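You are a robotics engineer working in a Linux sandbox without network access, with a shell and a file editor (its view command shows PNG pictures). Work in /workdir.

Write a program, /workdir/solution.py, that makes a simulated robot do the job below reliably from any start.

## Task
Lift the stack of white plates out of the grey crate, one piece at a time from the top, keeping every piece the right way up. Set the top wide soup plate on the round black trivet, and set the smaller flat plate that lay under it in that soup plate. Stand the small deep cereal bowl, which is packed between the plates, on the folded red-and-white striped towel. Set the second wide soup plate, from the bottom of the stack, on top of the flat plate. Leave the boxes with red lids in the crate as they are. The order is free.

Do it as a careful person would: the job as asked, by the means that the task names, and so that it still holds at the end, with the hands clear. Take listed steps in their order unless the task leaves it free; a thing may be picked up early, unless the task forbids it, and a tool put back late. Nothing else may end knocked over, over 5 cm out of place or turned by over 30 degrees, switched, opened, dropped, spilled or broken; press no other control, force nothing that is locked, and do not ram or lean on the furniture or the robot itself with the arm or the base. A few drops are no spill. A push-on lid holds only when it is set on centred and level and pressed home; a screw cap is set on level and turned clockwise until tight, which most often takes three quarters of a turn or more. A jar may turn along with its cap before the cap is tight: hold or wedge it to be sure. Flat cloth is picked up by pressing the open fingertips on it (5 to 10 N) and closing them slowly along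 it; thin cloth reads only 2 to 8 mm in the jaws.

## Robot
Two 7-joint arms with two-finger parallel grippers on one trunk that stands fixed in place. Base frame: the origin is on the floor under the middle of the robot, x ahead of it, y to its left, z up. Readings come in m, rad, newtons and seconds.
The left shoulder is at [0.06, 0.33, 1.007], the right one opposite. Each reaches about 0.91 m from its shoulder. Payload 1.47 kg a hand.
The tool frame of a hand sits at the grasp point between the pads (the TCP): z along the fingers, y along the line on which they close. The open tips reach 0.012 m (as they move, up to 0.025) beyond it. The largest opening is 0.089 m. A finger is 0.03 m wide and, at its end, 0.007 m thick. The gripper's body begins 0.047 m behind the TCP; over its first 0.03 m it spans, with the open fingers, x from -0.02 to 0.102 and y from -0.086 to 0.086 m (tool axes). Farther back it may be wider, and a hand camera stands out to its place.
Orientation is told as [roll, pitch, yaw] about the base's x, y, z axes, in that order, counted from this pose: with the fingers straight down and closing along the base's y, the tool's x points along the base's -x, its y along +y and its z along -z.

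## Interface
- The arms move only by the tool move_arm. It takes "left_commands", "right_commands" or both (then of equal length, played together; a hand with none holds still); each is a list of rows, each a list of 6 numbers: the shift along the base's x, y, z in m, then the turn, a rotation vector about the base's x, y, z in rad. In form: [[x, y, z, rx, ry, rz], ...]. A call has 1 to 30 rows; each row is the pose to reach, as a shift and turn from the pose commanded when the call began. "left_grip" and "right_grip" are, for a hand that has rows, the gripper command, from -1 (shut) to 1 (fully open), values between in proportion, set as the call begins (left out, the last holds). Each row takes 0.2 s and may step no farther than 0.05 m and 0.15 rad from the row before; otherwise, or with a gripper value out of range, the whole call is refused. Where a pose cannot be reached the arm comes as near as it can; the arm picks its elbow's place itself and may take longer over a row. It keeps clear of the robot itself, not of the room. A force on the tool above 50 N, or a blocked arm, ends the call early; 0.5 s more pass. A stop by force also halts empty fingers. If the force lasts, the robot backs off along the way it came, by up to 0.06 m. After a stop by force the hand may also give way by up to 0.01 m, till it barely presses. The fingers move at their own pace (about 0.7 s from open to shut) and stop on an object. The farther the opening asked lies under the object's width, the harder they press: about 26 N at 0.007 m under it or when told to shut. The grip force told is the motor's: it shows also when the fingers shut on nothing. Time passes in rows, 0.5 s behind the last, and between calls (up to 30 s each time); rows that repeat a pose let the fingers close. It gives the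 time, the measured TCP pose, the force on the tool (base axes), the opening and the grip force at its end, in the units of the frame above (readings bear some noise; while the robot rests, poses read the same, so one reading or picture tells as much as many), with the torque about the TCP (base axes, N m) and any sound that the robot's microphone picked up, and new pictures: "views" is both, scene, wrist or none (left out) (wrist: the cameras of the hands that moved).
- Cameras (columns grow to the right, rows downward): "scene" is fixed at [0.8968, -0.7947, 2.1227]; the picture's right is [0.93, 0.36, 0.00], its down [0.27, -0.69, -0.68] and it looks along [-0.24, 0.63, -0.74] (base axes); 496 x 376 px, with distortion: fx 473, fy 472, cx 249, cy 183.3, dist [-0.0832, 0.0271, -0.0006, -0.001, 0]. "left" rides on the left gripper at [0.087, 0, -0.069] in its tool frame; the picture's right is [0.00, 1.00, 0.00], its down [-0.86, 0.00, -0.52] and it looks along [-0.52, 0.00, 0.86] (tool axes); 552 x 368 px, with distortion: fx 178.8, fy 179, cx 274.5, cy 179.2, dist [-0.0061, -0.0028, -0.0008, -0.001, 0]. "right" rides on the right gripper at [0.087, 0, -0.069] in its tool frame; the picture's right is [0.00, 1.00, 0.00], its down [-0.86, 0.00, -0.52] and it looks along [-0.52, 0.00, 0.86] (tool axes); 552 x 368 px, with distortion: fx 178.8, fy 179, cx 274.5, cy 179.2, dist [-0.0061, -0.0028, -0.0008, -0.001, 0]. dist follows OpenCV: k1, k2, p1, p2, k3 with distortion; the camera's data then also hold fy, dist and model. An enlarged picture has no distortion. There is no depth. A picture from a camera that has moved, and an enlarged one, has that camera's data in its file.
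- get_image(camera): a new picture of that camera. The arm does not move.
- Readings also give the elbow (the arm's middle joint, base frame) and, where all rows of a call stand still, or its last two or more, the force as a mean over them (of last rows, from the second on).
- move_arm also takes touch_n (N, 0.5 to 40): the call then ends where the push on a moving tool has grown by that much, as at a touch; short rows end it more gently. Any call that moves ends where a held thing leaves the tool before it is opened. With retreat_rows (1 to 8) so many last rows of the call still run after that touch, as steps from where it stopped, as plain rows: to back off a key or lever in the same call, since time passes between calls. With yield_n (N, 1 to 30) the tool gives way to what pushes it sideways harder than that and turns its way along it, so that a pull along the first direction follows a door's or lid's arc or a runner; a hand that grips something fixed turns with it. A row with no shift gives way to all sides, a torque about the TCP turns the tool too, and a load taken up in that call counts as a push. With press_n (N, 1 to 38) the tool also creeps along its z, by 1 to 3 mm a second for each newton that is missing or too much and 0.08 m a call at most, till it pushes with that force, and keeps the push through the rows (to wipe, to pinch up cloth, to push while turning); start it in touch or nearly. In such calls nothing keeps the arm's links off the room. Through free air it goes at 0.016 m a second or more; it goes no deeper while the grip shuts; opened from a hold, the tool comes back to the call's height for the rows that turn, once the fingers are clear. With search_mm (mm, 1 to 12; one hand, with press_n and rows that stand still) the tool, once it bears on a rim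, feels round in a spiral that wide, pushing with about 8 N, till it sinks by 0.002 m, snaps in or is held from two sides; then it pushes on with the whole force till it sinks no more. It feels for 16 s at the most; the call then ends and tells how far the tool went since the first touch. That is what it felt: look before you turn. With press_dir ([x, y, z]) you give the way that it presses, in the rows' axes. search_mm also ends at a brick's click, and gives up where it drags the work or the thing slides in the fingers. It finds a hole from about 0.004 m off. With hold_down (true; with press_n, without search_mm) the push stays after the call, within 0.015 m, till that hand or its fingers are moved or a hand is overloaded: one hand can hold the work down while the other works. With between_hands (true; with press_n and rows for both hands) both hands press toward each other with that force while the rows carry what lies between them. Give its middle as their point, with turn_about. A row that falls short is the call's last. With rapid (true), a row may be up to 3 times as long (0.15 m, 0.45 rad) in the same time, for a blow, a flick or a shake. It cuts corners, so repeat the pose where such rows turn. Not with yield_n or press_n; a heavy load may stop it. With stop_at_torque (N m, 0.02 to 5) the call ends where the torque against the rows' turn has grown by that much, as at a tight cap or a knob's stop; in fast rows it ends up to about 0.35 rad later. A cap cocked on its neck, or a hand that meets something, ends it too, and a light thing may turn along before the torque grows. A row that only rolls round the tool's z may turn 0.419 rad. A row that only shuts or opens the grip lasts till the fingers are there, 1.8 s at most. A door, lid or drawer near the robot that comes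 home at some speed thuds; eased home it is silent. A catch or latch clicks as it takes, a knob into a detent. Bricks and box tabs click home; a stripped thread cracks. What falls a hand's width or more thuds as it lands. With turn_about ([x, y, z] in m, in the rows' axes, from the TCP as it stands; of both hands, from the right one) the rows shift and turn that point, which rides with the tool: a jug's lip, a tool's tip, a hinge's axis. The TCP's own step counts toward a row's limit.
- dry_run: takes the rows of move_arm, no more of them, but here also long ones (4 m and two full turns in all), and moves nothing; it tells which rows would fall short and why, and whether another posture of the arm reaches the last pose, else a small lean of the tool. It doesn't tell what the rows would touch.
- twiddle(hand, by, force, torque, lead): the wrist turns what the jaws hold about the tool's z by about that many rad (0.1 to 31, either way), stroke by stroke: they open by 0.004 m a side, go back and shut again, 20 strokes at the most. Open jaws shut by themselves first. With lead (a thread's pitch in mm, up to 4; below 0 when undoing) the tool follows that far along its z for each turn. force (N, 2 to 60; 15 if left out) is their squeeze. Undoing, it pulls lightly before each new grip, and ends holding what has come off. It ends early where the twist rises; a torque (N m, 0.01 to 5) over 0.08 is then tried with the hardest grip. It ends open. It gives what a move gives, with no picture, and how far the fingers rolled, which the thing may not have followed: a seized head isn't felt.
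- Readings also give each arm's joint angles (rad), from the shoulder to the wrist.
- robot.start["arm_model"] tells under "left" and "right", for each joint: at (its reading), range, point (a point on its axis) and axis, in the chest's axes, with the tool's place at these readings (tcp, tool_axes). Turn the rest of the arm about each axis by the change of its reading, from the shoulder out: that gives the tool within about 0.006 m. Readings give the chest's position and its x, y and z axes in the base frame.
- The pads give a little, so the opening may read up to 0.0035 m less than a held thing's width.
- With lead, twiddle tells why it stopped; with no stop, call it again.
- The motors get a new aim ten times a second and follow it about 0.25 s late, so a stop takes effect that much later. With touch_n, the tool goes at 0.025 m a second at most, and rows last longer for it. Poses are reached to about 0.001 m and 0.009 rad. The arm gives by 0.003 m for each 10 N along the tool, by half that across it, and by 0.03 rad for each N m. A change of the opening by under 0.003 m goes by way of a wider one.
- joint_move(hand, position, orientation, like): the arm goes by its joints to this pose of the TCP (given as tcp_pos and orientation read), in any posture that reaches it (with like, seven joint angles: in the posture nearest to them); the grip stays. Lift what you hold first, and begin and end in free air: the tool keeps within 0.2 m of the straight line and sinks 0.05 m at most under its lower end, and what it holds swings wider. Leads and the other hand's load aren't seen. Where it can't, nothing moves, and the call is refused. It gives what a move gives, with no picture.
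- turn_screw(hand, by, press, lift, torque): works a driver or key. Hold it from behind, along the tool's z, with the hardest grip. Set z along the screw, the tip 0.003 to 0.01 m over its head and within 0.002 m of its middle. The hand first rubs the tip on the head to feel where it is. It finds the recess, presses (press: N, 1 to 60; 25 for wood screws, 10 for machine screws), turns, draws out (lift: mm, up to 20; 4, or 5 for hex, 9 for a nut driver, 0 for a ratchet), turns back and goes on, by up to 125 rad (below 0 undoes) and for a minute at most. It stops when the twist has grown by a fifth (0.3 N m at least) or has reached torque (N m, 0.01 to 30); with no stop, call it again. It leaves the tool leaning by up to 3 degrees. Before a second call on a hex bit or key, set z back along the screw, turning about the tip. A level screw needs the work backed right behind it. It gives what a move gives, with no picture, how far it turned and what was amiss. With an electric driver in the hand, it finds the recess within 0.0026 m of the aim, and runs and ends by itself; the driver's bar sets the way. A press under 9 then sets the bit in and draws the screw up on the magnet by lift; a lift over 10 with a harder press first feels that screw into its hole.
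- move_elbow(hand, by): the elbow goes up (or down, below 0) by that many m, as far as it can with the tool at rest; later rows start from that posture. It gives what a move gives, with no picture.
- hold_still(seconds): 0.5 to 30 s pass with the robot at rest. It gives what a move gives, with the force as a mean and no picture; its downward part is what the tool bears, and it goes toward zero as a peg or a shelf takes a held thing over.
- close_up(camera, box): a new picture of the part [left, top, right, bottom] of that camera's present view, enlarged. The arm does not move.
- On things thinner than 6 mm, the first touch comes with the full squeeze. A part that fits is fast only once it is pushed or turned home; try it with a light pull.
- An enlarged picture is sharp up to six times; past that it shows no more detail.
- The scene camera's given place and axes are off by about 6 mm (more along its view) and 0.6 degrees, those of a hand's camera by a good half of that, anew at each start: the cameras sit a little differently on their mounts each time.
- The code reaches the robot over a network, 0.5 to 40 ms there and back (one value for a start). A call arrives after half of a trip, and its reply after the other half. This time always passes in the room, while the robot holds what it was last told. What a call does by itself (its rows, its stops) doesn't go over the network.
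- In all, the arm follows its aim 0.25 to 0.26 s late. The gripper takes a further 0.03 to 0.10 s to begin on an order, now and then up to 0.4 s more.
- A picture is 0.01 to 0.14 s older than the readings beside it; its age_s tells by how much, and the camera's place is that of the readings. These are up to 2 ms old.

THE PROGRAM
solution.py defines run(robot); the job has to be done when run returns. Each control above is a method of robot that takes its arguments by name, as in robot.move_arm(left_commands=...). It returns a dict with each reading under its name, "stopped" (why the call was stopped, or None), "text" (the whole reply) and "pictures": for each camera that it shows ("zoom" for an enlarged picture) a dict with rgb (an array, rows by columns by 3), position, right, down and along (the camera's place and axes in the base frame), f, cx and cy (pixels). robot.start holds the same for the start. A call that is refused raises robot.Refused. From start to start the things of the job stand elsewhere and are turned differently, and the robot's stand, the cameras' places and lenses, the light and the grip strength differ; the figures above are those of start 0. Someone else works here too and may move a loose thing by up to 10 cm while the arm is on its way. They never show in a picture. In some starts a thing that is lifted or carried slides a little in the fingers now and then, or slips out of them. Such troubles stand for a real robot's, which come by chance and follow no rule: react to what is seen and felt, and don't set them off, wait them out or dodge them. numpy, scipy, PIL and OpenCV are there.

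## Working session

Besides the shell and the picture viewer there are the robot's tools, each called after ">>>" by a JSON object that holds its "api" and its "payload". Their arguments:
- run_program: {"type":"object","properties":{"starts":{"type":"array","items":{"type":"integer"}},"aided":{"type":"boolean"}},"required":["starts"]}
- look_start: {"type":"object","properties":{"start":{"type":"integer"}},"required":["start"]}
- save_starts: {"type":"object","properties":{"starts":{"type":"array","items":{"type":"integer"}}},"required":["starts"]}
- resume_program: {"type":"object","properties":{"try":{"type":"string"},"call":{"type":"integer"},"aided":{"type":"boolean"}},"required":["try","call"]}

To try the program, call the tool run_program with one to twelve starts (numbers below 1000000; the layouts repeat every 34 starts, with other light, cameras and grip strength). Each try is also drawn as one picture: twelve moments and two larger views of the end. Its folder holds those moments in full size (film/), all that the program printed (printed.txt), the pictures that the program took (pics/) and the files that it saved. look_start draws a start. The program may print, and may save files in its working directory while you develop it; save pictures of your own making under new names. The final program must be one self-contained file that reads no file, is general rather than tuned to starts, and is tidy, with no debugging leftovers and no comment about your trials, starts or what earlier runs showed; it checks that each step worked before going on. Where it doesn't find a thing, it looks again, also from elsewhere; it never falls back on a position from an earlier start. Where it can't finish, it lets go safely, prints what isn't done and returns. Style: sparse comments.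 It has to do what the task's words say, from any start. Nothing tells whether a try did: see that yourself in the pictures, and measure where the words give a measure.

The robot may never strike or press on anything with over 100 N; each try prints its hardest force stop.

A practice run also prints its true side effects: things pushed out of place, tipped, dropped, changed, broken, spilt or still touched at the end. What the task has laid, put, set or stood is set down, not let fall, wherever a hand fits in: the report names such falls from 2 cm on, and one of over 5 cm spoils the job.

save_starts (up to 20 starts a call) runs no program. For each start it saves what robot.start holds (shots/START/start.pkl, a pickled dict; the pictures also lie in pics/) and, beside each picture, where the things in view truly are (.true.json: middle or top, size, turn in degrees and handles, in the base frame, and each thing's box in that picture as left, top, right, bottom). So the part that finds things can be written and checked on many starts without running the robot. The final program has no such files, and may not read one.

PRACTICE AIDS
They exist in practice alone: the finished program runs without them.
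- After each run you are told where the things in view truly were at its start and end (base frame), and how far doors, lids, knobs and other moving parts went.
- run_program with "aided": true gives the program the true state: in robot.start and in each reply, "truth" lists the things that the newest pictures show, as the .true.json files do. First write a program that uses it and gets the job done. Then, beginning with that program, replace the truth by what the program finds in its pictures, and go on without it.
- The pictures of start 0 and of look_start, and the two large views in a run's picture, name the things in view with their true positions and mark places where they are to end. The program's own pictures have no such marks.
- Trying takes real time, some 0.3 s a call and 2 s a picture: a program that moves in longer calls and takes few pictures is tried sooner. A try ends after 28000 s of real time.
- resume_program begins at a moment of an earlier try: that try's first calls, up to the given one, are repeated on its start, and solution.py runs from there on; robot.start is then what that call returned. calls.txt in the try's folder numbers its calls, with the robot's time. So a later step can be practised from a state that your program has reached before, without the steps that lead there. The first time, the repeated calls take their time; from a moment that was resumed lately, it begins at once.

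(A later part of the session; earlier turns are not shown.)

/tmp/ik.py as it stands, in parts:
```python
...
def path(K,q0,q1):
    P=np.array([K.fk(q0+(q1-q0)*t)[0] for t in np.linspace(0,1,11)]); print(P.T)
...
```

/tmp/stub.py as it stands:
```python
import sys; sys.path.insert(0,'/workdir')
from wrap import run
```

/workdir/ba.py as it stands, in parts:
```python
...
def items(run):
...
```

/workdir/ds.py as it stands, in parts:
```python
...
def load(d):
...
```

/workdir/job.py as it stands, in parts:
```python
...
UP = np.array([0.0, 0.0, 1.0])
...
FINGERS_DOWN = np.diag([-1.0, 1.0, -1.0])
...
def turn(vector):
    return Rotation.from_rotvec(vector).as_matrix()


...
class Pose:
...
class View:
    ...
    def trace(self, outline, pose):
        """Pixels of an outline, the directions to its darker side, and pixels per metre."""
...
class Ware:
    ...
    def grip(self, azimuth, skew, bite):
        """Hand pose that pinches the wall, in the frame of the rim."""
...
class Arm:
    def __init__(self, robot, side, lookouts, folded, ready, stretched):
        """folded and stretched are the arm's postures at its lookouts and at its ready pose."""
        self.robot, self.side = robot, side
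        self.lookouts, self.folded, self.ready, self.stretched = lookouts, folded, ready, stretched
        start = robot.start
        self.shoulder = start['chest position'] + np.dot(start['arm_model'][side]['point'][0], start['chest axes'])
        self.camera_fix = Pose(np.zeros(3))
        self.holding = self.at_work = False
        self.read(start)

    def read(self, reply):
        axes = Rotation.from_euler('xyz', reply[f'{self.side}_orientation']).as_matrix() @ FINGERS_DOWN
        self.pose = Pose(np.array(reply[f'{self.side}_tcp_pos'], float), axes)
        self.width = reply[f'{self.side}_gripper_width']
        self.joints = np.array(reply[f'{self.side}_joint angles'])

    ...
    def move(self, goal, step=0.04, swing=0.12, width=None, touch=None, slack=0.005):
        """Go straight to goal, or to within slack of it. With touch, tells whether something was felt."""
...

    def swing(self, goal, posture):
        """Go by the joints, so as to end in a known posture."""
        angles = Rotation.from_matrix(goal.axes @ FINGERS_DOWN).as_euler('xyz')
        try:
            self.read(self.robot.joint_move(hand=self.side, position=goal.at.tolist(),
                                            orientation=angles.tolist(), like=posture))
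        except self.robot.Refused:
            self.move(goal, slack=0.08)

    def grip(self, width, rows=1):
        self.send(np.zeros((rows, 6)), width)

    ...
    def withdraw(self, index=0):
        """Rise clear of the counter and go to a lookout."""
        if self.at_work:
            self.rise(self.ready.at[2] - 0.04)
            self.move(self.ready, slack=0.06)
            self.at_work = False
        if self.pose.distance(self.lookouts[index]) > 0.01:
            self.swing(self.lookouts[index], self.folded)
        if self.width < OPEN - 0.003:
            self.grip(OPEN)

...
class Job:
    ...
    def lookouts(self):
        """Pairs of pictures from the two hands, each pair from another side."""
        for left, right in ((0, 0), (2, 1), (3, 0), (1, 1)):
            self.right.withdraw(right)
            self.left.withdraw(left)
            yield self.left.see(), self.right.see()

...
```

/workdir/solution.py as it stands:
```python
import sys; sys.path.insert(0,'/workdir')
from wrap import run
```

```bash
cd /workdir && python3 summ.py 047; python3 /tmp/slides.py 047 0.004; tail -60 runs/047_start415/trace.txt | cut -c1-260
```

```text
047_start410 top  3/t0 flat  2/t1 last  3/t1 bowl  4/t0 | 36-36-36-36 38-38-44-44v9 32-32-32-32 41-41-41-41 | pop snap 
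047_start411 top  7/t0 flat 14/t6 last  2/t5 bowl  1/t0 | 41-41-32-24 34-34-40-40 37-37-32-32 41-41-41-41 | pop snap 
047_start412 top  4/t0 flat  8/t4 last  4/t4 bowl  1/t0 | 41-41-41-41 39-39-43-39 32-32-32-32 41-41-41-41 | 
047_start413 top  2/t0 flat  0/t0 last  2/t0 bowl  3/t0 | 41-41-41-41 38-38-38-38 36-36-36-36 41-41-41-41 | 
047_start414 top  4/t0 flat  2/t1 last  2/t1 bowl  2/t0 | 37-37-37-31 37-37-37-37 32-32-37-37 41-41-41-41 | 
047_start415 top  9/t0 flat 13/t6 last 347/t0 bowl  1/t0 | 41-41-41-41 39-39-39-39 32v34 32-32-32-32  | Trying the flat plate again: the left arm falls short. Trying the cereal bowl again: it slid in the fingers. Trying the second soup plate again: the left arm falls short. Trying the second soup plate again: the left arm falls short. Trying the second soup plate again: the left arm falls short. Trying the second soup plate again: the left arm falls short. Trying the second soup plate again: the left arm falls short. Trying the second soup plate again: the left arm falls short. Trying the second soup plate again: the left arm falls short. Trying the second soup plate again: the left arm falls short. Trying the second soup plate again: the left arm falls short. Stopped: the second soup plate could not be brought to its place. Not in place: the second soup plate short11
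047_start416 top  6/t0 flat  7/t3 last  3/t3 bowl  5/t0 | 41-41-41-36 37-37-37-37 32-32-38v11-38 41-41-41-41 | pop, pop snap, snap 
047_start417 top 16/t0 flat  1/t0 last  4/t0 bowl  3/t0 | 41-41-41-41 37-37-37-37 38v10-38-38v10-38 41-41-41-41 | pop, pop snap, snap 
047_start418 top  4/t0 flat  3/t1 last  1/t1 bowl  3/t0 | 41-41-41-41 39-39-39-39 32-39-39v11-39 41-46-46-33 | pop snap short1
047_start419 top  1/t0 flat  1/t1 last  7/t1 bowl  4/t0 | 41-41-33-33 40-40-40-40 32-32-32-32 41-41-41-37 | pop snap 
047_start420 top  6/t0 flat  4/t2 last  2/t2 bowl  3/t0 | 41-41-41-41 38-38-38-38 32-32-32-32 41-41-41-41 | 
047_start421 top  2/t0 flat  0/t0 last  5/t0 bowl  2/t0 | 41-41-41-41 39-39-39-43 32-32-32-32 41-41-34-34 | 
047_start411 41 st 114/t1 114/t22 121/t23 128/t2 
047_start411 34 si 89/t6 90/t15 85/t15 85/t15 
047_start415 41 st 114/t2 115/t22 120/t22 120/t2 
047_start416 41 st 116/t2 116/t20 117/t21 122/t1 
047_start418 41 st 113/t2 113/t20 120/t22 119/t6 
047_start419 41 st 113/t2 113/t22 120/t22 121/t2 
047_start419 41 st 113/t1 116/t21 116/t21 117/t7 
153 226 r grip<grasp [0.733, -0.1176, 1.1509] F [1.3, 0.3, -0.2] T0.08 w 0.014 q [0.  0.5 0.5 1. ] 
   ~ grasp bite 0.0320
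154 228 r lift [0.7329, -0.1169, 1.1866] F [-1.0, 0.0, -4.1] T0.23 w 0.014 q [0.  0.5 0.4 1.1] 
       cereal b [0.801, -0.133, 1.164] t0
       cereal b [0.801, -0.133, 1.163] t0
   ~ measure bite 0.0320 droop 0.000
158 231 r lift [0.7137, -0.1232, 1.2285] F [-0.4, 0.0, -3.8] T0.20 w 0.014 q [0.  0.5 0.4 1.2] 
       cereal b [0.782, -0.139, 1.206] t0
       cereal b [0.782, -0.139, 1.206] t1
   ~ measure bite 0.0320 droop 0.000
162 234 r cross_stack<carry [0.7025, -0.1006, 1.2274] F [-0.1, 0.1, -3.1] T0.25 w 0.014 q [0.  0.4 0.4 1.2] 
163 235 r cross_stack<carry [0.6886, -0.0749, 1.2292] F [0.6, 0.2, -3.4] T0.24 w 0.014 q [0.1 0.4 0.4 1.2] 
164 236 r cross_stack<carry [0.6757, -0.0465, 1.2287] F [0.6, 0.2, -3.1] T0.21 w 0.014 q [0.1 0.4 0.4 1.1] 
165 237 r cross_stack<carry [0.662, -0.021, 1.2273] F [0.2, 0.7, -3.2] T0.22 w 0.014 q [0.2 0.3 0.4 1.1] 
166 238 r cross_stack<carry [0.6475, 0.0062, 1.2282] F [0.6, -0.3, -3.4] T0.21 w 0.014 q [0.2 0.3 0.4 1.1] 
167 240 r carry [0.5742, 0.1509, 1.2289] F [-0.5, 0.3, -3.4] T0.24 w 0.014 q [0.5 0.4 0.2 1. ] 
       cereal b [0.644, 0.145, 1.206] t1
   ~ measure bite 0.0320 droop 0.000
   ~ find_towel [0.6398, 0.1502, 0.928] t0
173 244 r carry [0.574, 0.1516, 1.0947] F [0.6, -0.3, -4.1] T0.23 w 0.014 q [0.4 0.3 0.3 0.6] 
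       cereal b [0.644, 0.146, 1.072] t1
   ~ measure bite 0.0320 droop 0.000
   ~ find_towel [0.6398, 0.1502, 0.928] t0
179 247 r carry [0.5744, 0.1522, 1.0093] F [-0.3, 1.1, -2.3] T0.24 w 0.014 q [0.4 0.4 0.4 0.4] 
180 248 r set_down [0.5744, 0.1512, 1.003] F [0.3, 0.3, -3.5] T0.25 w 0.014 q [0.4 0.4 0.4 0.4] 
181 250 r set_down [0.5743, 0.1508, 0.9834] F [-0.2, 0.5, -1.9] T0.12 w 0.014 q [0.4 0.4 0.4 0.3] {'stopped in row 9 (right hand)': 'the force on the tool changed by as much as was asked; the commanded p'}
182 252 r grip<let_go [0.5744, 0.1508, 0.9834] F [-0.2, -0.1, 0.3] T0.02 w 0.0217 q [0.4 0.4 0.4 0.4] 
183 253 r let_go [0.5776, 0.1507, 0.9845] F [-0.5, 0.6, -0.8] T0.03 w 0.0297 q [0.4 0.4 0.4 0.4] 
184 255 r let_go [0.5648, 0.1526, 1.0346] F [0.2, -0.7, -0.5] T0.01 w 0.0297 q [0.4 0.4 0.4 0.5] 
185 257 r rise<withdraw [0.5539, 0.1419, 1.2712] F [-0.5, 1.2, -0.1] T0.04 w 0.0297 q [0.5 0.4 0.2 1.1] 
186 260 r withdraw [0.6707, -0.2265, 1.3134] F [-1.3, -0.3, 0.5] T0.06 w 0.0297 q [0.1 0.2 0.1 1.3] 
187 264 r joint_move [0.4335, -0.3765, 1.3465] F [0.1, -0.4, 0.2] T0.02 w 0.0297 q [-0.3 -0.2 -2.  -1.4] 
189 270 l joint_move [0.4547, 0.2364, 1.3152] F [-0.8, 0.0, 0.0] T0.05 w 0.0887 q [-0.6 -0.6 -2.1 -0.9] 
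       cereal b [0.645, 0.146, 0.961] t0
   ~ best_fit [0.64, 0.1485, 1.0014] t4 [0.889] r0.073
   ~ best_fit [0.9005, 0.2103, 0.9528] t5 [0.957] r0.099
   ~ best_fit [0.7974, -0.1296, 1.1348] t0 [0.971 0.758] r0.127
   ~ best_fit [0.9004, 0.2007, 0.9749] t0 [0.737] r0.127
   ~ plan_hold az 116 skew 0
195 276 l swing<advance [0.5988, 0.2192, 1.307] F [-0.2, -0.1, 0.0] T0.04 w 0.0887 q [-2.1 -0.7 -1.5 -1.4] {'left hand out of reach, approached': 'row 8 (row 8: joint 7 at its end (1 is at the shoulder); short by 0.02 m and 0.105 rad)'}
196 276 l swing<advance [0.5987, 0.2192, 1.3078] F [-0.1, -0.5, -0.4] T0.05 w 0.0887 q [-2.1 -0.7 -1.5 -1.3] {'left hand out of reach, approached': 'row 1 (row 1: joint 7 at its end (1 is at the shoulder); short by 0.02 m and 0.105 rad)'}
Trying the second soup plate again: the left arm falls short.
197 277 l withdraw [0.5987, 0.2192, 1.3078] F [-0.6, -0.1, -0.3] T0.02 w 0.0887 q [-2.1 -0.7 -1.5 -1.3] {'left hand out of reach, approached': 'row 1 (row 1: joint 7 at its end (1 is at the shoulder); short by 0.02 m and 0.105 rad)'}
Trying the second soup plate again: the left arm falls short.
198 278 l withdraw [0.5987, 0.2191, 1.3078] F [0.7, -0.4, 0.6] T0.04 w 0.0887 q [-2.1 -0.7 -1.5 -1.3] {'left hand out of reach, approached': 'row 1 (row 1: joint 7 at its end (1 is at the shoulder); short by 0.02 m and 0.105 rad)'}
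Trying the second soup plate again: the left arm falls short.
199 279 l withdraw [0.6005, 0.2191, 1.3065] F [-0.7, 1.1, -0.3] T0.02 w 0.0887 q [-2.1 -0.7 -1.5 -1.3] {'left hand out of reach, approached': 'row 1 (row 1: joint 7 at its end (1 is at the shoulder); short by 0.019 m and 0.105 rad)'}
Trying the second soup plate again: the left arm falls short.
200 279 l withdraw [0.6004, 0.2191, 1.3064] F [-0.9, 0.5, -0.6] T0.04 w 0.0887 q [-2.1 -0.7 -1.5 -1.3] {'left hand out of reach, approached': 'row 1 (row 1: joint 7 at its end (1 is at the shoulder); short by 0.021 m and 0.105 rad)'}
Trying the second soup plate again: the left arm falls short.
201 280 l withdraw [0.6004, 0.2191, 1.3065] F [-0.2, -1.0, -0.9] T0.03 w 0.0887 q [-2.1 -0.7 -1.5 -1.3] {'left hand out of reach, approached': 'row 1 (row 1: joint 7 at its end (1 is at the shoulder); short by 0.02 m and 0.105 rad)'}
Trying the second soup plate again: the left arm falls short.
202 281 l withdraw [0.6004, 0.2191, 1.3065] F [0.4, -0.8, -0.4] T0.05 w 0.0887 q [-2.1 -0.7 -1.5 -1.3] {'left hand out of reach, approached': 'row 1 (row 1: joint 7 at its end (1 is at the shoulder); short by 0.021 m and 0.105 rad)'}
Trying the second soup plate again: the left arm falls short.
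203 282 l withdraw [0.6004, 0.2191, 1.3065] F [-0.6, -0.3, 0.3] T0.01 w 0.0887 q [-2.1 -0.7 -1.5 -1.3] {'left hand out of reach, approached': 'row 1 (row 1: joint 7 at its end (1 is at the shoulder); short by 0.02 m and 0.105 rad)'}
Trying the second soup plate again: the left arm falls short.
204 282 l withdraw [0.6004, 0.2191, 1.3065] F [-0.1, -0.2, 0.3] T0.01 w 0.0887 q [-2.1 -0.7 -1.5 -1.3] {'left hand out of reach, approached': 'row 1 (row 1: joint 7 at its end (1 is at the shoulder); short by 0.02 m and 0.105 rad)'}
Trying the second soup plate again: the left arm falls short.
Stopped: the second soup plate could not be brought to its place. Not in place: the second soup plate
205 283 l withdraw [0.6004, 0.2191, 1.3064] F [0.1, -0.3, -0.5] T0.01 w 0.0887 q [-2.1 -0.7 -1.5 -1.3] {'left hand out of reach, approached': 'row 1 (row 1: joint 7 at its end (1 is at the shoulder); short by 0.02 m and 0.105 rad)'}
```

```bash
cd /workdir && grep -n " l " runs/047_start415/trace.txt | cut -c1-250 | awk 'NR<=12 || /joint_move|advance|withdraw|reach/' | head -50; grep -l "swing<" runs/0[34]*/trace.txt | head -30; python3 - <<'EOF'
import pickle
s=pickle.load(open('/workdir/shots/0/start.pkl','rb'))
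print(s['arm_model']['left']['range'],s['arm_model']['right']['range'])
EOF
```

```text
4:6 17 l  [0.4537, 0.2378, 1.3159] F [-0.2, 0.0, 0.6] T0.00 w 0.0887 q [ 0.4 -0.9 -0.   0.4] 
7:10 24 l joint_move [0.4542, 0.2375, 1.3147] F [-0.5, 0.8, -0.2] T0.05 w 0.0887 q [ 0.4 -0.9 -0.   0.4] 
14:15 34 l joint_move [0.7408, 0.1998, 1.2992] F [0.1, 1.1, -0.3] T0.03 w 0.0887 q [0.2 0.2 0.3 0.6] 
15:16 36 l grasp<pick [0.6291, -0.0756, 1.299] F [-0.6, -0.5, -0.2] T0.08 w 0.0222 q [ 0.7  0.3 -0.5  0.8] 
18:18 38 l grasp<pick [0.6592, -0.0836, 1.2396] F [-0.1, -0.5, 0.1] T0.05 w 0.0222 q [ 0.7  0.3 -0.5  0.7] 
20:20 39 l grasp<pick [0.668, -0.0866, 1.2336] F [-0.4, 0.5, 0.5] T0.04 w 0.0222 q [ 0.7  0.4 -0.5  0.7] 
21:21 42 l grasp<pick [0.7025, -0.0958, 1.207] F [-0.9, 0.2, 0.5] T0.03 w 0.0222 q [ 0.6  0.5 -0.5  0.7] 
22:22 44 l grasp<pick [0.6992, -0.0957, 1.2035] F [0.4, -0.7, 0.2] T0.02 w 0.0103 q [ 0.6  0.5 -0.5  0.7] 
23:23 45 l grip<grasp [0.6996, -0.0955, 1.2029] F [1.2, 0.2, -0.7] T0.21 w 0.0044 q [ 0.6  0.5 -0.5  0.7] 
25:24 46 l lift [0.6983, -0.0949, 1.2361] F [0.0, -0.5, -6.7] T0.61 w 0.0044 q [ 0.6  0.5 -0.5  0.8] 
29:27 49 l lift [0.7002, -0.0965, 1.2624] F [-0.2, -0.1, -5.7] T0.63 w 0.0044 q [ 0.8  0.4 -1.   0.3] 
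32:30 51 l cross_stack<carry [0.7073, -0.0725, 1.2646] F [0.2, 0.3, -5.5] T0.58 w 0.0044 q [ 0.8  0.4 -1.   0.2] 
51:49 76 l rise<withdraw [0.7636, 0.3007, 1.2591] F [0.3, 0.7, -0.7] T0.03 w 0.0201 q [-0.9  0.7 -0.4  0.9] 
52:50 78 l withdraw [0.7408, 0.2008, 1.3007] F [0.0, 0.4, -0.2] T0.02 w 0.0201 q [-0.8  0.4 -0.4  0.7] 
53:51 82 l joint_move [0.4546, 0.2376, 1.3153] F [-0.7, -0.1, 0.1] T0.02 w 0.0201 q [ 0.4 -0.9 -0.   0.4] 
59:57 88 l joint_move [0.7413, 0.1997, 1.3] F [-0.4, -0.3, 0.6] T0.04 w 0.0888 q [0.2 0.2 0.3 0.6] 
120:111 156 l rise<withdraw [0.6645, 0.28, 1.2581] F [-0.8, -0.3, -0.5] T0.03 w 0.0 q [0.  0.3 0.4 1.5] 
121:112 157 l withdraw [0.739, 0.2006, 1.3016] F [0.4, -0.1, 1.7] T0.04 w 0.0 q [0.2 0.2 0.3 0.6] 
122:113 160 l joint_move [0.4546, 0.2373, 1.3155] F [0.3, 0.2, -0.3] T0.04 w 0.0 q [ 0.4 -0.9 -0.   0.4] 
127:119 167 l joint_move [0.3335, 0.5695, 1.3221] F [0.3, -0.4, 0.2] T0.05 w 0.0887 q [-0.6 -0.5  0.9  1.6] 
151:141 204 l joint_move [0.4552, 0.237, 1.3153] F [0.5, 0.0, -0.1] T0.04 w 0.0887 q [-0.6 -0.6 -2.1 -0.9] 
156:144 211 l joint_move [0.3332, 0.5685, 1.3219] F [0.0, -0.1, 0.4] T0.03 w 0.0887 q [-0.6 -0.5  0.9  1.6] 
197:189 270 l joint_move [0.4547, 0.2364, 1.3152] F [-0.8, 0.0, 0.0] T0.05 w 0.0887 q [-0.6 -0.6 -2.1 -0.9] 
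204:195 276 l swing<advance [0.5988, 0.2192, 1.307] F [-0.2, -0.1, 0.0] T0.04 w 0.0887 q [-2.1 -0.7 -1.5 -1.4] {'left hand out of reach, approached': 'row 8 (row 8: joint 7 at its end (1 is at the shoulder); short by 0.02 m and 0.105 rad)'}
205:196 276 l swing<advance [0.5987, 0.2192, 1.3078] F [-0.1, -0.5, -0.4] T0.05 w 0.0887 q [-2.1 -0.7 -1.5 -1.3] {'left hand out of reach, approached': 'row 1 (row 1: joint 7 at its end (1 is at the shoulder); short by 0.02 m and 0.105 rad)'}
207:197 277 l withdraw [0.5987, 0.2192, 1.3078] F [-0.6, -0.1, -0.3] T0.02 w 0.0887 q [-2.1 -0.7 -1.5 -1.3] {'left hand out of reach, approached': 'row 1 (row 1: joint 7 at its end (1 is at the shoulder); short by 0.02 m and 0.105 rad)'}
209:198 278 l withdraw [0.5987, 0.2191, 1.3078] F [0.7, -0.4, 0.6] T0.04 w 0.0887 q [-2.1 -0.7 -1.5 -1.3] {'left hand out of reach, approached': 'row 1 (row 1: joint 7 at its end (1 is at the shoulder); short by 0.02 m and 0.105 rad)'}
211:199 279 l withdraw [0.6005, 0.2191, 1.3065] F [-0.7, 1.1, -0.3] T0.02 w 0.0887 q [-2.1 -0.7 -1.5 -1.3] {'left hand out of reach, approached': 'row 1 (row 1: joint 7 at its end (1 is at the shoulder); short by 0.019 m and 0.105 rad)'}
213:200 279 l withdraw [0.6004, 0.2191, 1.3064] F [-0.9, 0.5, -0.6] T0.04 w 0.0887 q [-2.1 -0.7 -1.5 -1.3] {'left hand out of reach, approached': 'row 1 (row 1: joint 7 at its end (1 is at the shoulder); short by 0.021 m and 0.105 rad)'}
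215:201 280 l withdraw [0.6004, 0.2191, 1.3065] F [-0.2, -1.0, -0.9] T0.03 w 0.0887 q [-2.1 -0.7 -1.5 -1.3] {'left hand out of reach, approached': 'row 1 (row 1: joint 7 at its end (1 is at the shoulder); short by 0.02 m and 0.105 rad)'}
217:202 281 l withdraw [0.6004, 0.2191, 1.3065] F [0.4, -0.8, -0.4] T0.05 w 0.0887 q [-2.1 -0.7 -1.5 -1.3] {'left hand out of reach, approached': 'row 1 (row 1: joint 7 at its end (1 is at the shoulder); short by 0.021 m and 0.105 rad)'}
219:203 282 l withdraw [0.6004, 0.2191, 1.3065] F [-0.6, -0.3, 0.3] T0.01 w 0.0887 q [-2.1 -0.7 -1.5 -1.3] {'left hand out of reach, approached': 'row 1 (row 1: joint 7 at its end (1 is at the shoulder); short by 0.02 m and 0.105 rad)'}
221:204 282 l withdraw [0.6004, 0.2191, 1.3065] F [-0.1, -0.2, 0.3] T0.01 w 0.0887 q [-2.1 -0.7 -1.5 -1.3] {'left hand out of reach, approached': 'row 1 (row 1: joint 7 at its end (1 is at the shoulder); short by 0.02 m and 0.105 rad)'}
224:205 283 l withdraw [0.6004, 0.2191, 1.3064] F [0.1, -0.3, -0.5] T0.01 w 0.0887 q [-2.1 -0.7 -1.5 -1.3] {'left hand out of reach, approached': 'row 1 (row 1: joint 7 at its end (1 is at the shoulder); short by 0.02 m and 0.105 rad)'}
runs/038_start225/trace.txt
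runs/047_start415/trace.txt
runs/047_start417/trace.txt
[[-3.05433, 3.05433], [-2.02458, 2.05949], [-3.05433, 3.05433], [-0.05236, 3.15905], [-3.05433, 3.05433], [-1.65806, 3.10669], [-3.05433, 3.05433]] [[-3.05433, 3.05433], [-2.02458, 2.05949], [-3.05433, 3.05433], [-0.05236, 3.15905], [-3.05433, 3.05433], [-1.65806, 3.10669], [-3.05433, 3.05433]]
```

```bash
cd /workdir && cat runs/047_start415/calls.txt | sed -n '186,197p' | cut -c1-400; python3 - <<'EOF'
import pickle,numpy as np
L=pickle.load(open('/workdir/runs/047_start415/log.pkl','rb'))
prev=None
for r in L:
    q=(tuple(r['state']['left_joint angles']))
    if q!=prev: print(r['n'],r['tag'],q,r['state']['left_tcp_pos'])
    prev=q
EOF
```

```text
186 259.9 s move_arm
187 264.4 s joint_move
188 265.6 s move_arm
189 270.4 s joint_move
190 270.5 s get_image
191 270.5 s get_image
192 271.0 s get_image
193 271.1 s get_image
194 275.7 s move_arm
195 276.4 s move_arm
196 277.2 s move_arm
197 277.9 s move_arm
4 calibrate (0.548, 0.195, 0.37, 0.511, -0.112, 2.442, -2.316) [0.3068, 0.0903, 1.3502]
8 calibrate (-0.387, -0.581, 0.567, 2.44, 0.318, -0.958, 0.002) [0.4619, 0.2365, 1.4328]
11 survey (0.403, -0.89, -0.14, 2.414, -0.003, 0.374, -0.11) [0.4542, 0.2375, 1.3147]
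17 aim<grasp (0.71, 0.279, 0.0, 1.176, -0.49, 0.84, 2.182) [0.6291, -0.0756, 1.299]
19 aim<grasp (0.686, 0.337, -0.017, 1.264, -0.504, 0.695, 2.22) [0.6592, -0.0836, 1.2396]
25 measure<check (0.628, 0.522, 0.042, 0.997, -0.478, 0.773, 2.154) [0.6983, -0.0949, 1.2361]
28 measure<check (0.801, 0.415, -0.278, 1.288, -1.002, 0.283, 2.73) [0.7002, -0.0965, 1.2624]
36 carry (-0.932, 0.904, 1.517, 1.382, -0.386, 0.36, 1.033) [0.799, 0.2707, 1.2645]
40 carry (-0.864, 0.888, 1.251, 1.471, -0.463, 0.485, 1.1) [0.8045, 0.2719, 1.0792]
53  (0.408, -0.888, -0.145, 2.41, -0.017, 0.377, -0.101) [0.4547, 0.2375, 1.3152]
59 aim<grasp (0.188, 0.239, 0.253, 1.47, 0.92, 0.517, 0.469) [0.6944, 0.0026, 1.2487]
61 aim<grasp (0.169, 0.372, 0.353, 1.438, 0.934, 0.407, 0.391) [0.7173, -0.0274, 1.1956]
73 aim<grasp (0.099, 0.19, 0.319, 1.517, 0.909, 0.548, 0.466) [0.6837, 0.0163, 1.2514]
75 aim<grasp (0.147, 0.274, 0.339, 1.532, 0.899, 0.44, 0.435) [0.6972, -0.0084, 1.2008]
81 measure<check (0.278, 0.469, 0.251, 1.248, 0.686, 0.487, 0.656) [0.7329, -0.0496, 1.2091]
84 measure<check (0.353, 0.496, 0.12, 0.99, 0.445, 0.827, 0.935) [0.7153, -0.0406, 1.2531]
92 carry (-0.066, 0.517, 0.052, 0.918, 0.628, 0.986, 0.737) [0.7964, 0.2554, 1.2578]
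96 carry (-0.07, 0.569, 0.113, 1.229, 0.747, 0.675, 0.496) [0.8298, 0.252, 1.1083]
108 level (0.056, 0.689, -0.112, 1.023, 0.422, 1.07, 0.773) [0.7987, 0.2758, 1.0363]
115  (0.407, -0.887, -0.143, 2.407, -0.007, 0.38, -0.112) [0.4546, 0.2373, 1.3155]
122 aim<grasp (-0.578, -0.492, -0.532, 1.84, 0.89, 1.606, -1.414) [0.3338, 0.5686, 1.3219]
142  (-0.625, -0.553, 0.223, 1.881, -2.082, -0.935, 2.161) [0.4552, 0.237, 1.3153]
147 aim<grasp (-0.578, -0.496, -0.532, 1.843, 0.887, 1.6, -1.407) [0.3334, 0.5685, 1.3219]
149 aim<grasp (-0.576, -0.496, -0.532, 1.843, 0.887, 1.6, -1.407) [0.3335, 0.5684, 1.3219]
190  (-0.618, -0.562, 0.222, 1.892, -2.08, -0.923, 2.161) [0.4547, 0.2364, 1.3152]
```

```bash
cd /workdir && python3 - <<'EOF'
import glob,re,collections,numpy as np
C=collections.Counter()
for d in sorted(glob.glob('runs/04[1-7]_*')+glob.glob('runs/03[789]_*')):
    try: T=open(d+'/trace.txt').read()
    except: continue
    prev={}
    for m in re.finditer(r'^\d+ \d+ ([lr]) (\S*) \[(.*?)\].*? q \[(.*?)\]',T,re.M):
        h=m[1]; p=tuple(np.round(eval('['+m[3]+']'),1)); q=tuple(np.round(np.array(m[4].split(),float)*1)+0)
        if m[2]=='joint_move' or m[2].startswith('swing'):
            C[(h,m[2],str(np.array(prev.get(h,(0,0))[0])),str(np.array(prev.get(h,(0,0))[1])),str(np.array(p)),str(np.array(q)))]+=1
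        prev[h]=(p,q)
for k,v in sorted(C.items()): print(v,*k)
EOF
cat exp.py | head -40
```

```text
72 l joint_move [0.3 0.6 1.3] [-1.  0.  1.  2.] [0.5 0.2 1.3] [-1. -1. -2. -1.]
65 l joint_move [0.5 0.2 1.3] [ 0. -1.  0.  0.] [0.3 0.6 1.3] [-1.  0.  1.  2.]
57 l joint_move [0.5 0.2 1.3] [ 0. -1.  0.  0.] [0.5 0.2 1.3] [ 0. -1.  0.  0.]
158 l joint_move [0.5 0.2 1.3] [ 0. -1.  0.  0.] [0.7 0.2 1.3] [0. 0. 0. 1.]
2 l joint_move [0.5 0.2 1.3] [ 0. -1.  1.  1.] [0.5 0.2 1.3] [ 0. -1.  0.  0.]
7 l joint_move [0.5 0.2 1.3] [ 1. -1.  0.  0.] [0.5 0.2 1.3] [ 0. -1.  0.  0.]
1 l joint_move [0.5 0.2 1.3] [ 1. -1. -1.  0.] [0.5 0.2 1.3] [ 0. -1.  0.  0.]
1 l joint_move [0.5 0.2 1.3] [ 1. -1. -1.  1.] [0.5 0.2 1.3] [ 0. -1.  0.  0.]
1 l joint_move [0.5 0.2 1.3] [-1. -1.  1.  1.] [0.7 0.2 1.3] [0. 0. 0. 1.]
8 l joint_move [0.5 0.2 1.3] [-1. -1. -2. -1.] [0.3 0.6 1.3] [-1.  0.  1.  2.]
63 l joint_move [0.5 0.2 1.3] [-1. -1. -2. -1.] [0.7 0.2 1.3] [0. 0. 0. 1.]
1 l joint_move [0.5 0.2 1.3] [-2.  1. -1.  1.] [0.7 0.2 1.3] [0. 0. 0. 1.]
11 l joint_move [0.7 0.2 1.3] [-1.  0.  0.  1.] [0.5 0.2 1.3] [ 0. -1.  0.  0.]
205 l joint_move [0.7 0.2 1.3] [0. 0. 0. 1.] [0.5 0.2 1.3] [ 0. -1.  0.  0.]
1 l joint_move [0.7 0.2 1.3] [1. 0. 0. 1.] [0.5 0.2 1.3] [ 0. -1.  0.  0.]
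3 l joint_move [0.7 0.2 1.3] [1. 0. 1. 1.] [0.5 0.2 1.3] [ 0. -1.  0.  0.]
2 l joint_move [0.7 0.2 1.3] [2. 0. 0. 1.] [0.5 0.2 1.3] [ 0. -1.  0.  0.]
1 l swing<advance [0.5 0.2 1.3] [-1. -1. -2. -1.] [0.6 0.2 1.3] [-2. -1. -2. -1.]
1 l swing<advance [0.6 0.2 1.3] [-2. -1. -2. -1.] [0.6 0.2 1.3] [-2. -1. -2. -1.]
1 l swing<withdraw [0.3 0.6 1.3] [-1.  0.  1.  2.] [0.5 0.2 1.3] [-1. -1.  1.  1.]
1 l swing<withdraw [0.7 0.2 1.3] [-1.  0.  0.  1.] [0.5 0.2 1.3] [-2.  1. -1.  1.]
8 r joint_move [ 0.4 -0.4  1.3] [ 0.  0. -2. -1.] [ 0.7 -0.2  1.3] [0. 0. 0. 1.]
20 r joint_move [ 0.4 -0.4  1.3] [ 0. -1.  0.  1.] [ 0.4 -0.4  1.3] [ 1. -1.  0.  1.]
24 r joint_move [ 0.4 -0.4  1.3] [ 0. -1.  1.  1.] [ 0.4 -0.4  1.3] [ 1. -1.  0.  1.]
22 r joint_move [ 0.4 -0.4  1.3] [ 1. -1.  0.  1.] [ 0.4 -0.4  1.3] [ 1. -1.  0.  1.]
65 r joint_move [ 0.4 -0.4  1.3] [ 1. -1.  0.  1.] [ 0.7 -0.2  1.3] [0. 0. 0. 1.]
73 r joint_move [ 0.7 -0.2  1.3] [0. 0. 0. 1.] [ 0.4 -0.4  1.3] [ 0.  0. -2. -1.]
import sys; sys.path.insert(0,'/workdir')
import numpy as np, job, pickle, wrap, os, traceback
from job import *
S0=pickle.load(open('/workdir/shots/0/start.pkl','rb'))
def run(robot):
    sys.stdout=open('trace.txt','w',buffering=1)
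    robot.start={**S0,**robot.start}
    p=wrap.Proxy(robot); J=Job(p); P=wrap.P
    wrap.spy(job.Job,'measure',lambda a,r:'%s bite %.4f droop %.3f'%(P(r),a[1].bite,a[1].droop))
    wrap.spy(job,'refit',lambda a,r:P(r)); wrap.spy(job.Job,'grasp',lambda a,r:'bite %.4f'%a[2].bite)
    wrap.spy(job.Job,'plan_hold',lambda a,r:'az %.0f'%(np.degrees(r.azimuth)%360))
    J.stack=np.array([.75,-.08,1.21]); J.crate=Block(Pose(J.stack*LEVEL+1.08*UP),0.0,np.divide(CRATE_SIZE,2))
    J.top.rim=J.flat.support=Pose(np.array([.857,.246,.975])); J.bowl.rim=Pose(np.array([.602,.309,.997])); J.bottom.rim=Pose(np.array([.75,-.08,1.133]))
    J.bottle=Block(Pose(np.array([1.06,.28,1.135])),0.032)
    J.top.done=J.bowl.done=J.flat.done=True
    J.left.grip(OPEN); J.left.calibrate()
    try: J.shift(J.bottom)
    except Exception: traceback.print_exc(file=sys.stdout)
    p.get_image(camera='left')
```

```bash
cd /workdir && grep -B3 -A3 "swing<" runs/047_start417/trace.txt runs/038_start225/trace.txt | cut -c1-220; cat > exp.py <<'EOF'
import sys; sys.path.insert(0,'/workdir')
import numpy as np, job, pickle, wrap, os, traceback
from job import *
S0=pickle.load(open('/workdir/shots/0/start.pkl','rb'))
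def run(robot):
    robot.start={**S0,**robot.start}
    J=Job(robot); A=J.left
    def jm(name,goal,like):
        angles = Rotation.from_matrix(goal.axes @ FINGERS_DOWN).as_euler('xyz')
        kw=dict(like=like) if like else {}
        try:
            A.read(robot.joint_move(hand=A.side, position=goal.at.tolist(),orientation=angles.tolist(), **kw)); print(name,'ok',A.joints)
        except robot.Refused as e: print(name,'refused',str(e)[:400])
    print(A.joints)
    jm('ready',A.ready,A.stretched)
    jm('ready again',A.ready,A.stretched)
    jm('l0',A.lookouts[0],A.folded)
    jm('l0',A.lookouts[0],A.folded)
    for i in (1,0,1,2,0,1,3,0,2,1,3,1):
        jm('l%d'%i,A.lookouts[i],A.folded)
    jm('ready',A.ready,A.stretched)
    jm('l0',A.lookouts[0],A.folded)
    jm('l1',A.lookouts[1],A.folded)
    A.move(A.lookouts[0],slack=0.08); print('straight',A.joints)
    jm('l0',A.lookouts[0],A.folded)
EOF
printf "import sys; sys.path.insert(0,'/workdir')\nfrom exp import run\n" > solution.py
```

```text
runs/047_start417/trace.txt-48 76 l let_go [0.7657, 0.3285, 1.0021] F [0.1, 0.5, -1.2] T0.02 w 0.0201 q [-1.1  0.9 -0.4  0.3] 
runs/047_start417/trace.txt-49 78 l rise<withdraw [0.7638, 0.3302, 1.2604] F [0.1, -0.7, -0.5] T0.04 w 0.0201 q [-0.9  0.7 -0.3  0.9] 
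runs/047_start417/trace.txt-50 80 l withdraw [0.7404, 0.2006, 1.3014] F [-0.8, -0.3, 0.6] T0.04 w 0.0201 q [-0.8  0.4 -0.4  0.6] 
runs/047_start417/trace.txt:52 83 l swing<withdraw [0.4566, 0.236, 1.3136] F [-0.2, -0.4, -0.8] T0.03 w 0.0201 q [-2.   1.1 -1.1  0.7] 
runs/047_start417/trace.txt-       striped  [0.897, 0.236, 0.952] t0
runs/047_start417/trace.txt-   ~ best_fit [0.8994, 0.2381, 0.9752] t1 [0.694] r0.127
runs/047_start417/trace.txt-   ~ best_fit [0.7507, -0.1287, 1.1777] t0 [0.947 0.78 ] r0.099
--
runs/038_start225/trace.txt-197 273 r rise<withdraw [0.5256, 0.1773, 1.2692] F [0.3, 0.3, -1.4] T0.05 w 0.0311 q [0.4 0.4 0.3 1.1] 
runs/038_start225/trace.txt-198 276 r withdraw [0.671, -0.2271, 1.3165] F [-0.2, -0.1, -0.1] T0.03 w 0.0311 q [0.1 0.2 0.1 1.3] 
runs/038_start225/trace.txt-199 280 r joint_move [0.4328, -0.3764, 1.3465] F [1.4, -0.4, 1.5] T0.03 w 0.0311 q [-0.3 -0.2 -2.  -1.4] 
runs/038_start225/trace.txt:202 283 l swing<withdraw [0.4566, 0.2365, 1.3152] F [-0.6, -0.8, -0.3] T0.04 w 0.0886 q [-0.6 -1.   1.2  0.9] 
runs/038_start225/trace.txt-       cereal b [0.657, 0.248, 0.961] t0
runs/038_start225/trace.txt-   ~ best_fit [0.6566, 0.249, 0.9935] t3 [0.854] r0.073
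runs/038_start225/trace.txt-   ~ best_fit [0.9, 0.2246, 0.9524] t5 [0.961] r0.099
```

>>> {"api": "resume_program", "payload": {"try": "047_start415", "call": 193}}

```text
start 415: the program ran to its end; ended at 328 s after 21 calls; force stops 0; side effects: none; picture: runs/048_start415/film.png
truly, at the start (base frame, m): striped soup bowl middle [0.809, -0.125, 1.188], turned 0.0 degrees; trivet middle [0.893, 0.206, 0.919], turned -156.0 degrees; side plate middle [0.8, -0.13, 1.168], turned 0.0 degrees; cereal bowl middle [0.8, -0.13, 1.129], turned 0.0 degrees; folded tea towel middle [0.646, 0.146, 0.918], turned 115.0 degrees; striped soup bowl middle [0.8, -0.13, 1.113], turned 0.0 degrees
truly, at the end (base frame, m): striped soup bowl middle [0.901, 0.2, 0.952], turned -23.0 degrees; trivet middle [0.893, 0.206, 0.919], turned -156.0 degrees; side plate middle [0.893, 0.209, 0.95], turned 14.0 degrees; cereal bowl middle [0.645, 0.146, 0.961], turned 8.0 degrees; folded tea towel middle [0.646, 0.146, 0.918], turned 115.0 degrees; striped soup bowl middle [0.8, -0.13, 1.112], turned 0.0 degrees
truly, parts that move: top sink unit drawer slides from 0 (shut) to 475 (open) mm: 0 at the start, 0 to 0 on the way, 0 at the end; second sink unit drawer slides from 0 (shut) to 475 (open) mm: 0 at the start, 0 to 0 on the way, 0 at the end
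[-0.623 -0.555  0.223  1.883 -2.082 -0.934  2.162]
ready ok [0.119 0.185 0.042 1.354 0.26  0.632 1.248]
ready again ok [0.119 0.185 0.042 1.354 0.26  0.632 1.248]
l0 ok [ 0.403 -0.888 -0.14   2.41  -0.007  0.375 -0.105]
l0 ok [ 0.403 -0.888 -0.141  2.41  -0.007  0.375 -0.106]
l1 ok [-0.576 -0.49  -0.534  1.836  0.885  1.607 -1.41 ]
l0 ok [-0.641 -0.564  0.23   1.894 -2.07  -0.934  2.149]
l1 ok [-0.579 -0.492 -0.531  1.838  0.887  1.606 -1.412]
l2 ok [ 0.6   -0.602 -0.552  1.951  0.188  0.702 -0.552]
l0 ok [ 0.4   -0.885 -0.138  2.41  -0.012  0.372 -0.101]
l1 ok [-0.576 -0.494 -0.534  1.841  0.887  1.602 -1.408]
l3 ok [-0.068 -0.567  0.508  1.88  -0.323  0.74   0.646]
l0 ok [ 0.401 -0.887 -0.14   2.414 -0.009  0.37  -0.105]
l2 ok [ 0.604 -0.609 -0.552  1.955  0.18   0.703 -0.548]
l1 ok [-0.571 -0.492 -0.536  1.836  0.883  1.604 -1.407]
l3 ok [-0.122 -0.586  0.539  1.881 -0.267  0.733  0.606]
l1 ok [-0.576 -0.492 -0.536  1.838  0.887  1.606 -1.408]
ready ok [0.129 0.185 0.028 1.351 0.272 0.639 1.241]
l0 ok [ 0.4   -0.888 -0.14   2.409 -0.005  0.38  -0.106]
l1 ok [-0.585 -0.492 -0.529  1.841  0.89   1.604 -1.414]
straight [-0.667 -1.014  0.386  2.297  1.251  0.918 -0.949]
l0 ok [ 0.398 -0.888 -0.138  2.41   0.     0.377 -0.11 ]
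```

```bash
cd /workdir && python3 - <<'EOF'
import pickle,glob,numpy as np
for pat in ('042','046','047'):
  for d in sorted(glob.glob('runs/%s_*'%pat)):
    L=pickle.load(open(d+'/log.pkl','rb'))
    out=[]
    for r in L:
        s=r['state']
        if r['tag']=='carry' and r['cam']=='left' and s['left_gripper_width']<0.01 and s['left_tcp_pos'][2]<1.15 and s['left_gripper_width']<0.0049:
            out.append('%s q1 %.1f q6 %.1f'%(np.round(s['left_elbow'],2),s['left_joint angles'][0],s['left_joint angles'][5]))
    print(d[5:],' | '.join(out))
EOF
```

```text
042_start101 [0.2  0.36 1.27] q1 -0.4 q6 0.6 | [0.22 0.33 1.26] q1 -0.1 q6 0.6 | [0.21 0.33 1.27] q1 -0.0 q6 0.7
042_start102 [0.22 0.37 1.25] q1 -0.4 q6 0.5 | [0.24 0.33 1.25] q1 -0.0 q6 0.6 | [0.24 0.35 1.24] q1 -0.2 q6 0.9
042_start111 [0.23 0.37 1.25] q1 -0.4 q6 0.5 | [0.26 0.34 1.23] q1 -0.1 q6 0.7 | [0.23 0.35 1.25] q1 -0.1 q6 0.7
042_start169 
042_start217 [0.17 0.34 1.28] q1 0.0 q6 0.7 | [0.19 0.34 1.28] q1 -0.0 q6 0.6 | [0.18 0.35 1.28] q1 -0.2 q6 0.8
042_start224 [0.23 0.36 1.25] q1 -0.3 q6 0.5 | [0.25 0.32 1.23] q1 0.0 q6 0.6
042_start225 [0.24 0.38 1.24] q1 -0.4 q6 0.5 | [0.26 0.34 1.23] q1 -0.1 q6 0.7 | [0.26 0.35 1.23] q1 -0.1 q6 0.9
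042_start235 
042_start303 
042_start315 [0.23 0.38 1.24] q1 -0.4 q6 0.5 | [0.24 0.35 1.24] q1 -0.1 q6 0.8
042_start324 [0.22 0.36 1.26] q1 -0.3 q6 0.5 | [0.24 0.32 1.24] q1 -0.0 q6 0.7 | [0.24 0.34 1.24] q1 -0.1 q6 0.8
042_start330 [0.2  0.36 1.27] q1 -0.3 q6 0.6
046_start224 [0.26 0.47 1.18] q1 -0.8 q6 0.5
046_start400 [0.17 0.48 1.24] q1 1.9 q6 0.3 | [0.18 0.33 1.28] q1 0.0 q6 0.6 | [0.17 0.35 1.29] q1 -0.2 q6 0.7
046_start405 [0.17 0.36 1.28] q1 -0.6 q6 0.5 | [0.17 0.34 1.28] q1 -0.2 q6 0.7
046_start9 [0.23 0.49 1.19] q1 -1.0 q6 0.5 | [0.26 0.34 1.23] q1 -0.1 q6 0.7 | [0.23 0.35 1.25] q1 -0.1 q6 0.7
047_start410 [0.25 0.43 1.21] q1 -0.7 q6 0.4 | [0.26 0.33 1.23] q1 -0.1 q6 0.6 | [0.25 0.35 1.24] q1 -0.2 q6 0.7
047_start411 [0.23 0.5  1.19] q1 -1.0 q6 0.5 | [0.25 0.34 1.24] q1 -0.1 q6 0.7
047_start412 [0.24 0.48 1.19] q1 -0.9 q6 0.4
047_start413 [0.2  0.47 1.23] q1 -1.1 q6 0.4 | [0.21 0.34 1.26] q1 -0.1 q6 0.6 | [0.19 0.35 1.27] q1 -0.2 q6 0.7
047_start414 [0.26 0.47 1.18] q1 -0.8 q6 0.5 | [0.25 0.33 1.23] q1 -0.1 q6 0.6
047_start415 [0.25 0.48 1.18] q1 -0.9 q6 0.5 | [0.26 0.34 1.23] q1 -0.1 q6 0.7
047_start416 [0.16 0.32 1.28] q1 0.2 q6 0.6 | [0.17 0.34 1.29] q1 -0.2 q6 0.7
047_start417 [0.23 0.49 1.19] q1 -1.0 q6 0.4 | [0.25 0.35 1.23] q1 -0.1 q6 0.7 | [0.23 0.35 1.25] q1 -0.1 q6 0.7
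047_start418 [0.18 0.34 1.28] q1 -0.2 q6 0.7
047_start419 [0.22 0.5  1.19] q1 -1.0 q6 0.4 | [0.22 0.33 1.26] q1 -0.0 q6 0.6
047_start420 [0.26 0.48 1.16] q1 -0.8 q6 0.5 | [0.28 0.35 1.21] q1 -0.1 q6 0.7
047_start421 [0.17 0.49 1.23] q1 1.9 q6 0.3 | [0.19 0.34 1.27] q1 -0.1 q6 0.7 | [0.18 0.35 1.28] q1 -0.2 q6 0.8
```

```bash
cd /workdir && python3 - <<'EOF'
s=open('job.py').read()
old=s[s.index("    def swing(self, goal, posture):"):s.index("    def grip(self, width, rows=1):")]
new='''    def swing(self, goal, posture):
        """Go by the joints, so as to end in a known posture; where that is refused, aim a little higher."""
        angles = Rotation.from_matrix(goal.axes @ FINGERS_DOWN).as_euler('xyz')
        for extra in (0.0, 0.004, 0.008, 0.03, 0.06):
            with suppress(self.robot.Refused):
                self.read(self.robot.joint_move(hand=self.side, position=(goal.at + extra * UP).tolist(),
                                                orientation=angles.tolist(), like=posture))
                return
        self.move(goal, slack=0.08)

'''
s=s.replace(old,new)
s=s.replace('''            self.move(self.ready, slack=0.06)
            self.at_work = False
''','''            self.at_work = False
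            self.move(self.ready, slack=0.06)
''')
open('job.py','w').write(s)
EOF
cat > exp.py <<'EOF'
import sys; sys.path.insert(0,'/workdir')
import numpy as np, job, pickle, wrap, os, traceback, collections
from job import *
S0=pickle.load(open('/workdir/shots/0/start.pkl','rb'))
class R:
    def __init__(s,r): s.r=r; s.start={**S0,**r.start}; s.Refused=r.Refused; s.n=0; s.tag=''
    def joint_move(s,**kw):
        s.n+=1
        try: return s.r.joint_move(**kw)
        except s.Refused as e:
            print(s.n,s.tag,'refused',np.round(kw['position'],3),str(e)[:200]); raise
    def __getattr__(s,n):
        if n=='move_arm' and s.tag: print(s.n,'straight',s.tag)
        return getattr(s.r,n)
def run(robot):
    r=R(robot); J=Job(r); A=J.left; rng=np.random.default_rng(0); C=collections.Counter()
    def jit(p): return Pose(p.at+rng.normal(0,.001,3),turn(rng.normal(0,.005,3))@p.axes)
    for k in range(120):
        for name,goal,like in (('ready',A.ready,A.stretched),('l0',A.lookouts[0],A.folded),('l1',A.lookouts[1],A.folded),('l0b',A.lookouts[0],A.folded)):
            r.tag=name
            try: A.swing(jit(goal),like)
            except Retry as e: print(name,e)
            C[name,str(np.round(A.joints)+0)]+=1
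    for k,v in C.items(): print(v,k)
EOF
```

```text
(no output)
```

>>> {"api": "resume_program", "payload": {"try": "047_start415", "call": 193}}

```text
start 415: the program ran to its end; ended at 1877 s after 481 calls; force stops 0; side effects: none; picture: runs/049_start415/film.png
truly, at the start (base frame, m): striped soup bowl middle [0.809, -0.125, 1.188], turned 0.0 degrees; trivet middle [0.893, 0.206, 0.919], turned -156.0 degrees; side plate middle [0.8, -0.13, 1.168], turned 0.0 degrees; cereal bowl middle [0.8, -0.13, 1.129], turned 0.0 degrees; folded tea towel middle [0.646, 0.146, 0.918], turned 115.0 degrees; striped soup bowl middle [0.8, -0.13, 1.113], turned 0.0 degrees
truly, at the end (base frame, m): striped soup bowl middle [0.901, 0.2, 0.952], turned -23.0 degrees; trivet middle [0.893, 0.206, 0.919], turned -156.0 degrees; side plate middle [0.893, 0.209, 0.95], turned 14.0 degrees; cereal bowl middle [0.645, 0.146, 0.961], turned 8.0 degrees; folded tea towel middle [0.646, 0.146, 0.918], turned 115.0 degrees; striped soup bowl middle [0.8, -0.13, 1.112], turned 0.0 degrees
356 l0b refused [0.456 0.237 1.316] it found no way there; nothing moved
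120 ('ready', '[0. 0. 0. 1. 0. 1. 1.]')
120 ('l0', '[ 0. -1.  0.  2.  0.  0.  0.]')
108 ('l1', '[-1.  0. -1.  2.  1.  2. -1.]')
120 ('l0b', '[-1. -1.  0.  2. -2. -1.  2.]')
12 ('l1', '[-1. -1. -1.  2.  1.  2. -1.]')
```

```bash
cd /workdir && cp job.py /tmp/job_v12.py && cp /tmp/stub.py solution.py
```

```text
(no output)
```

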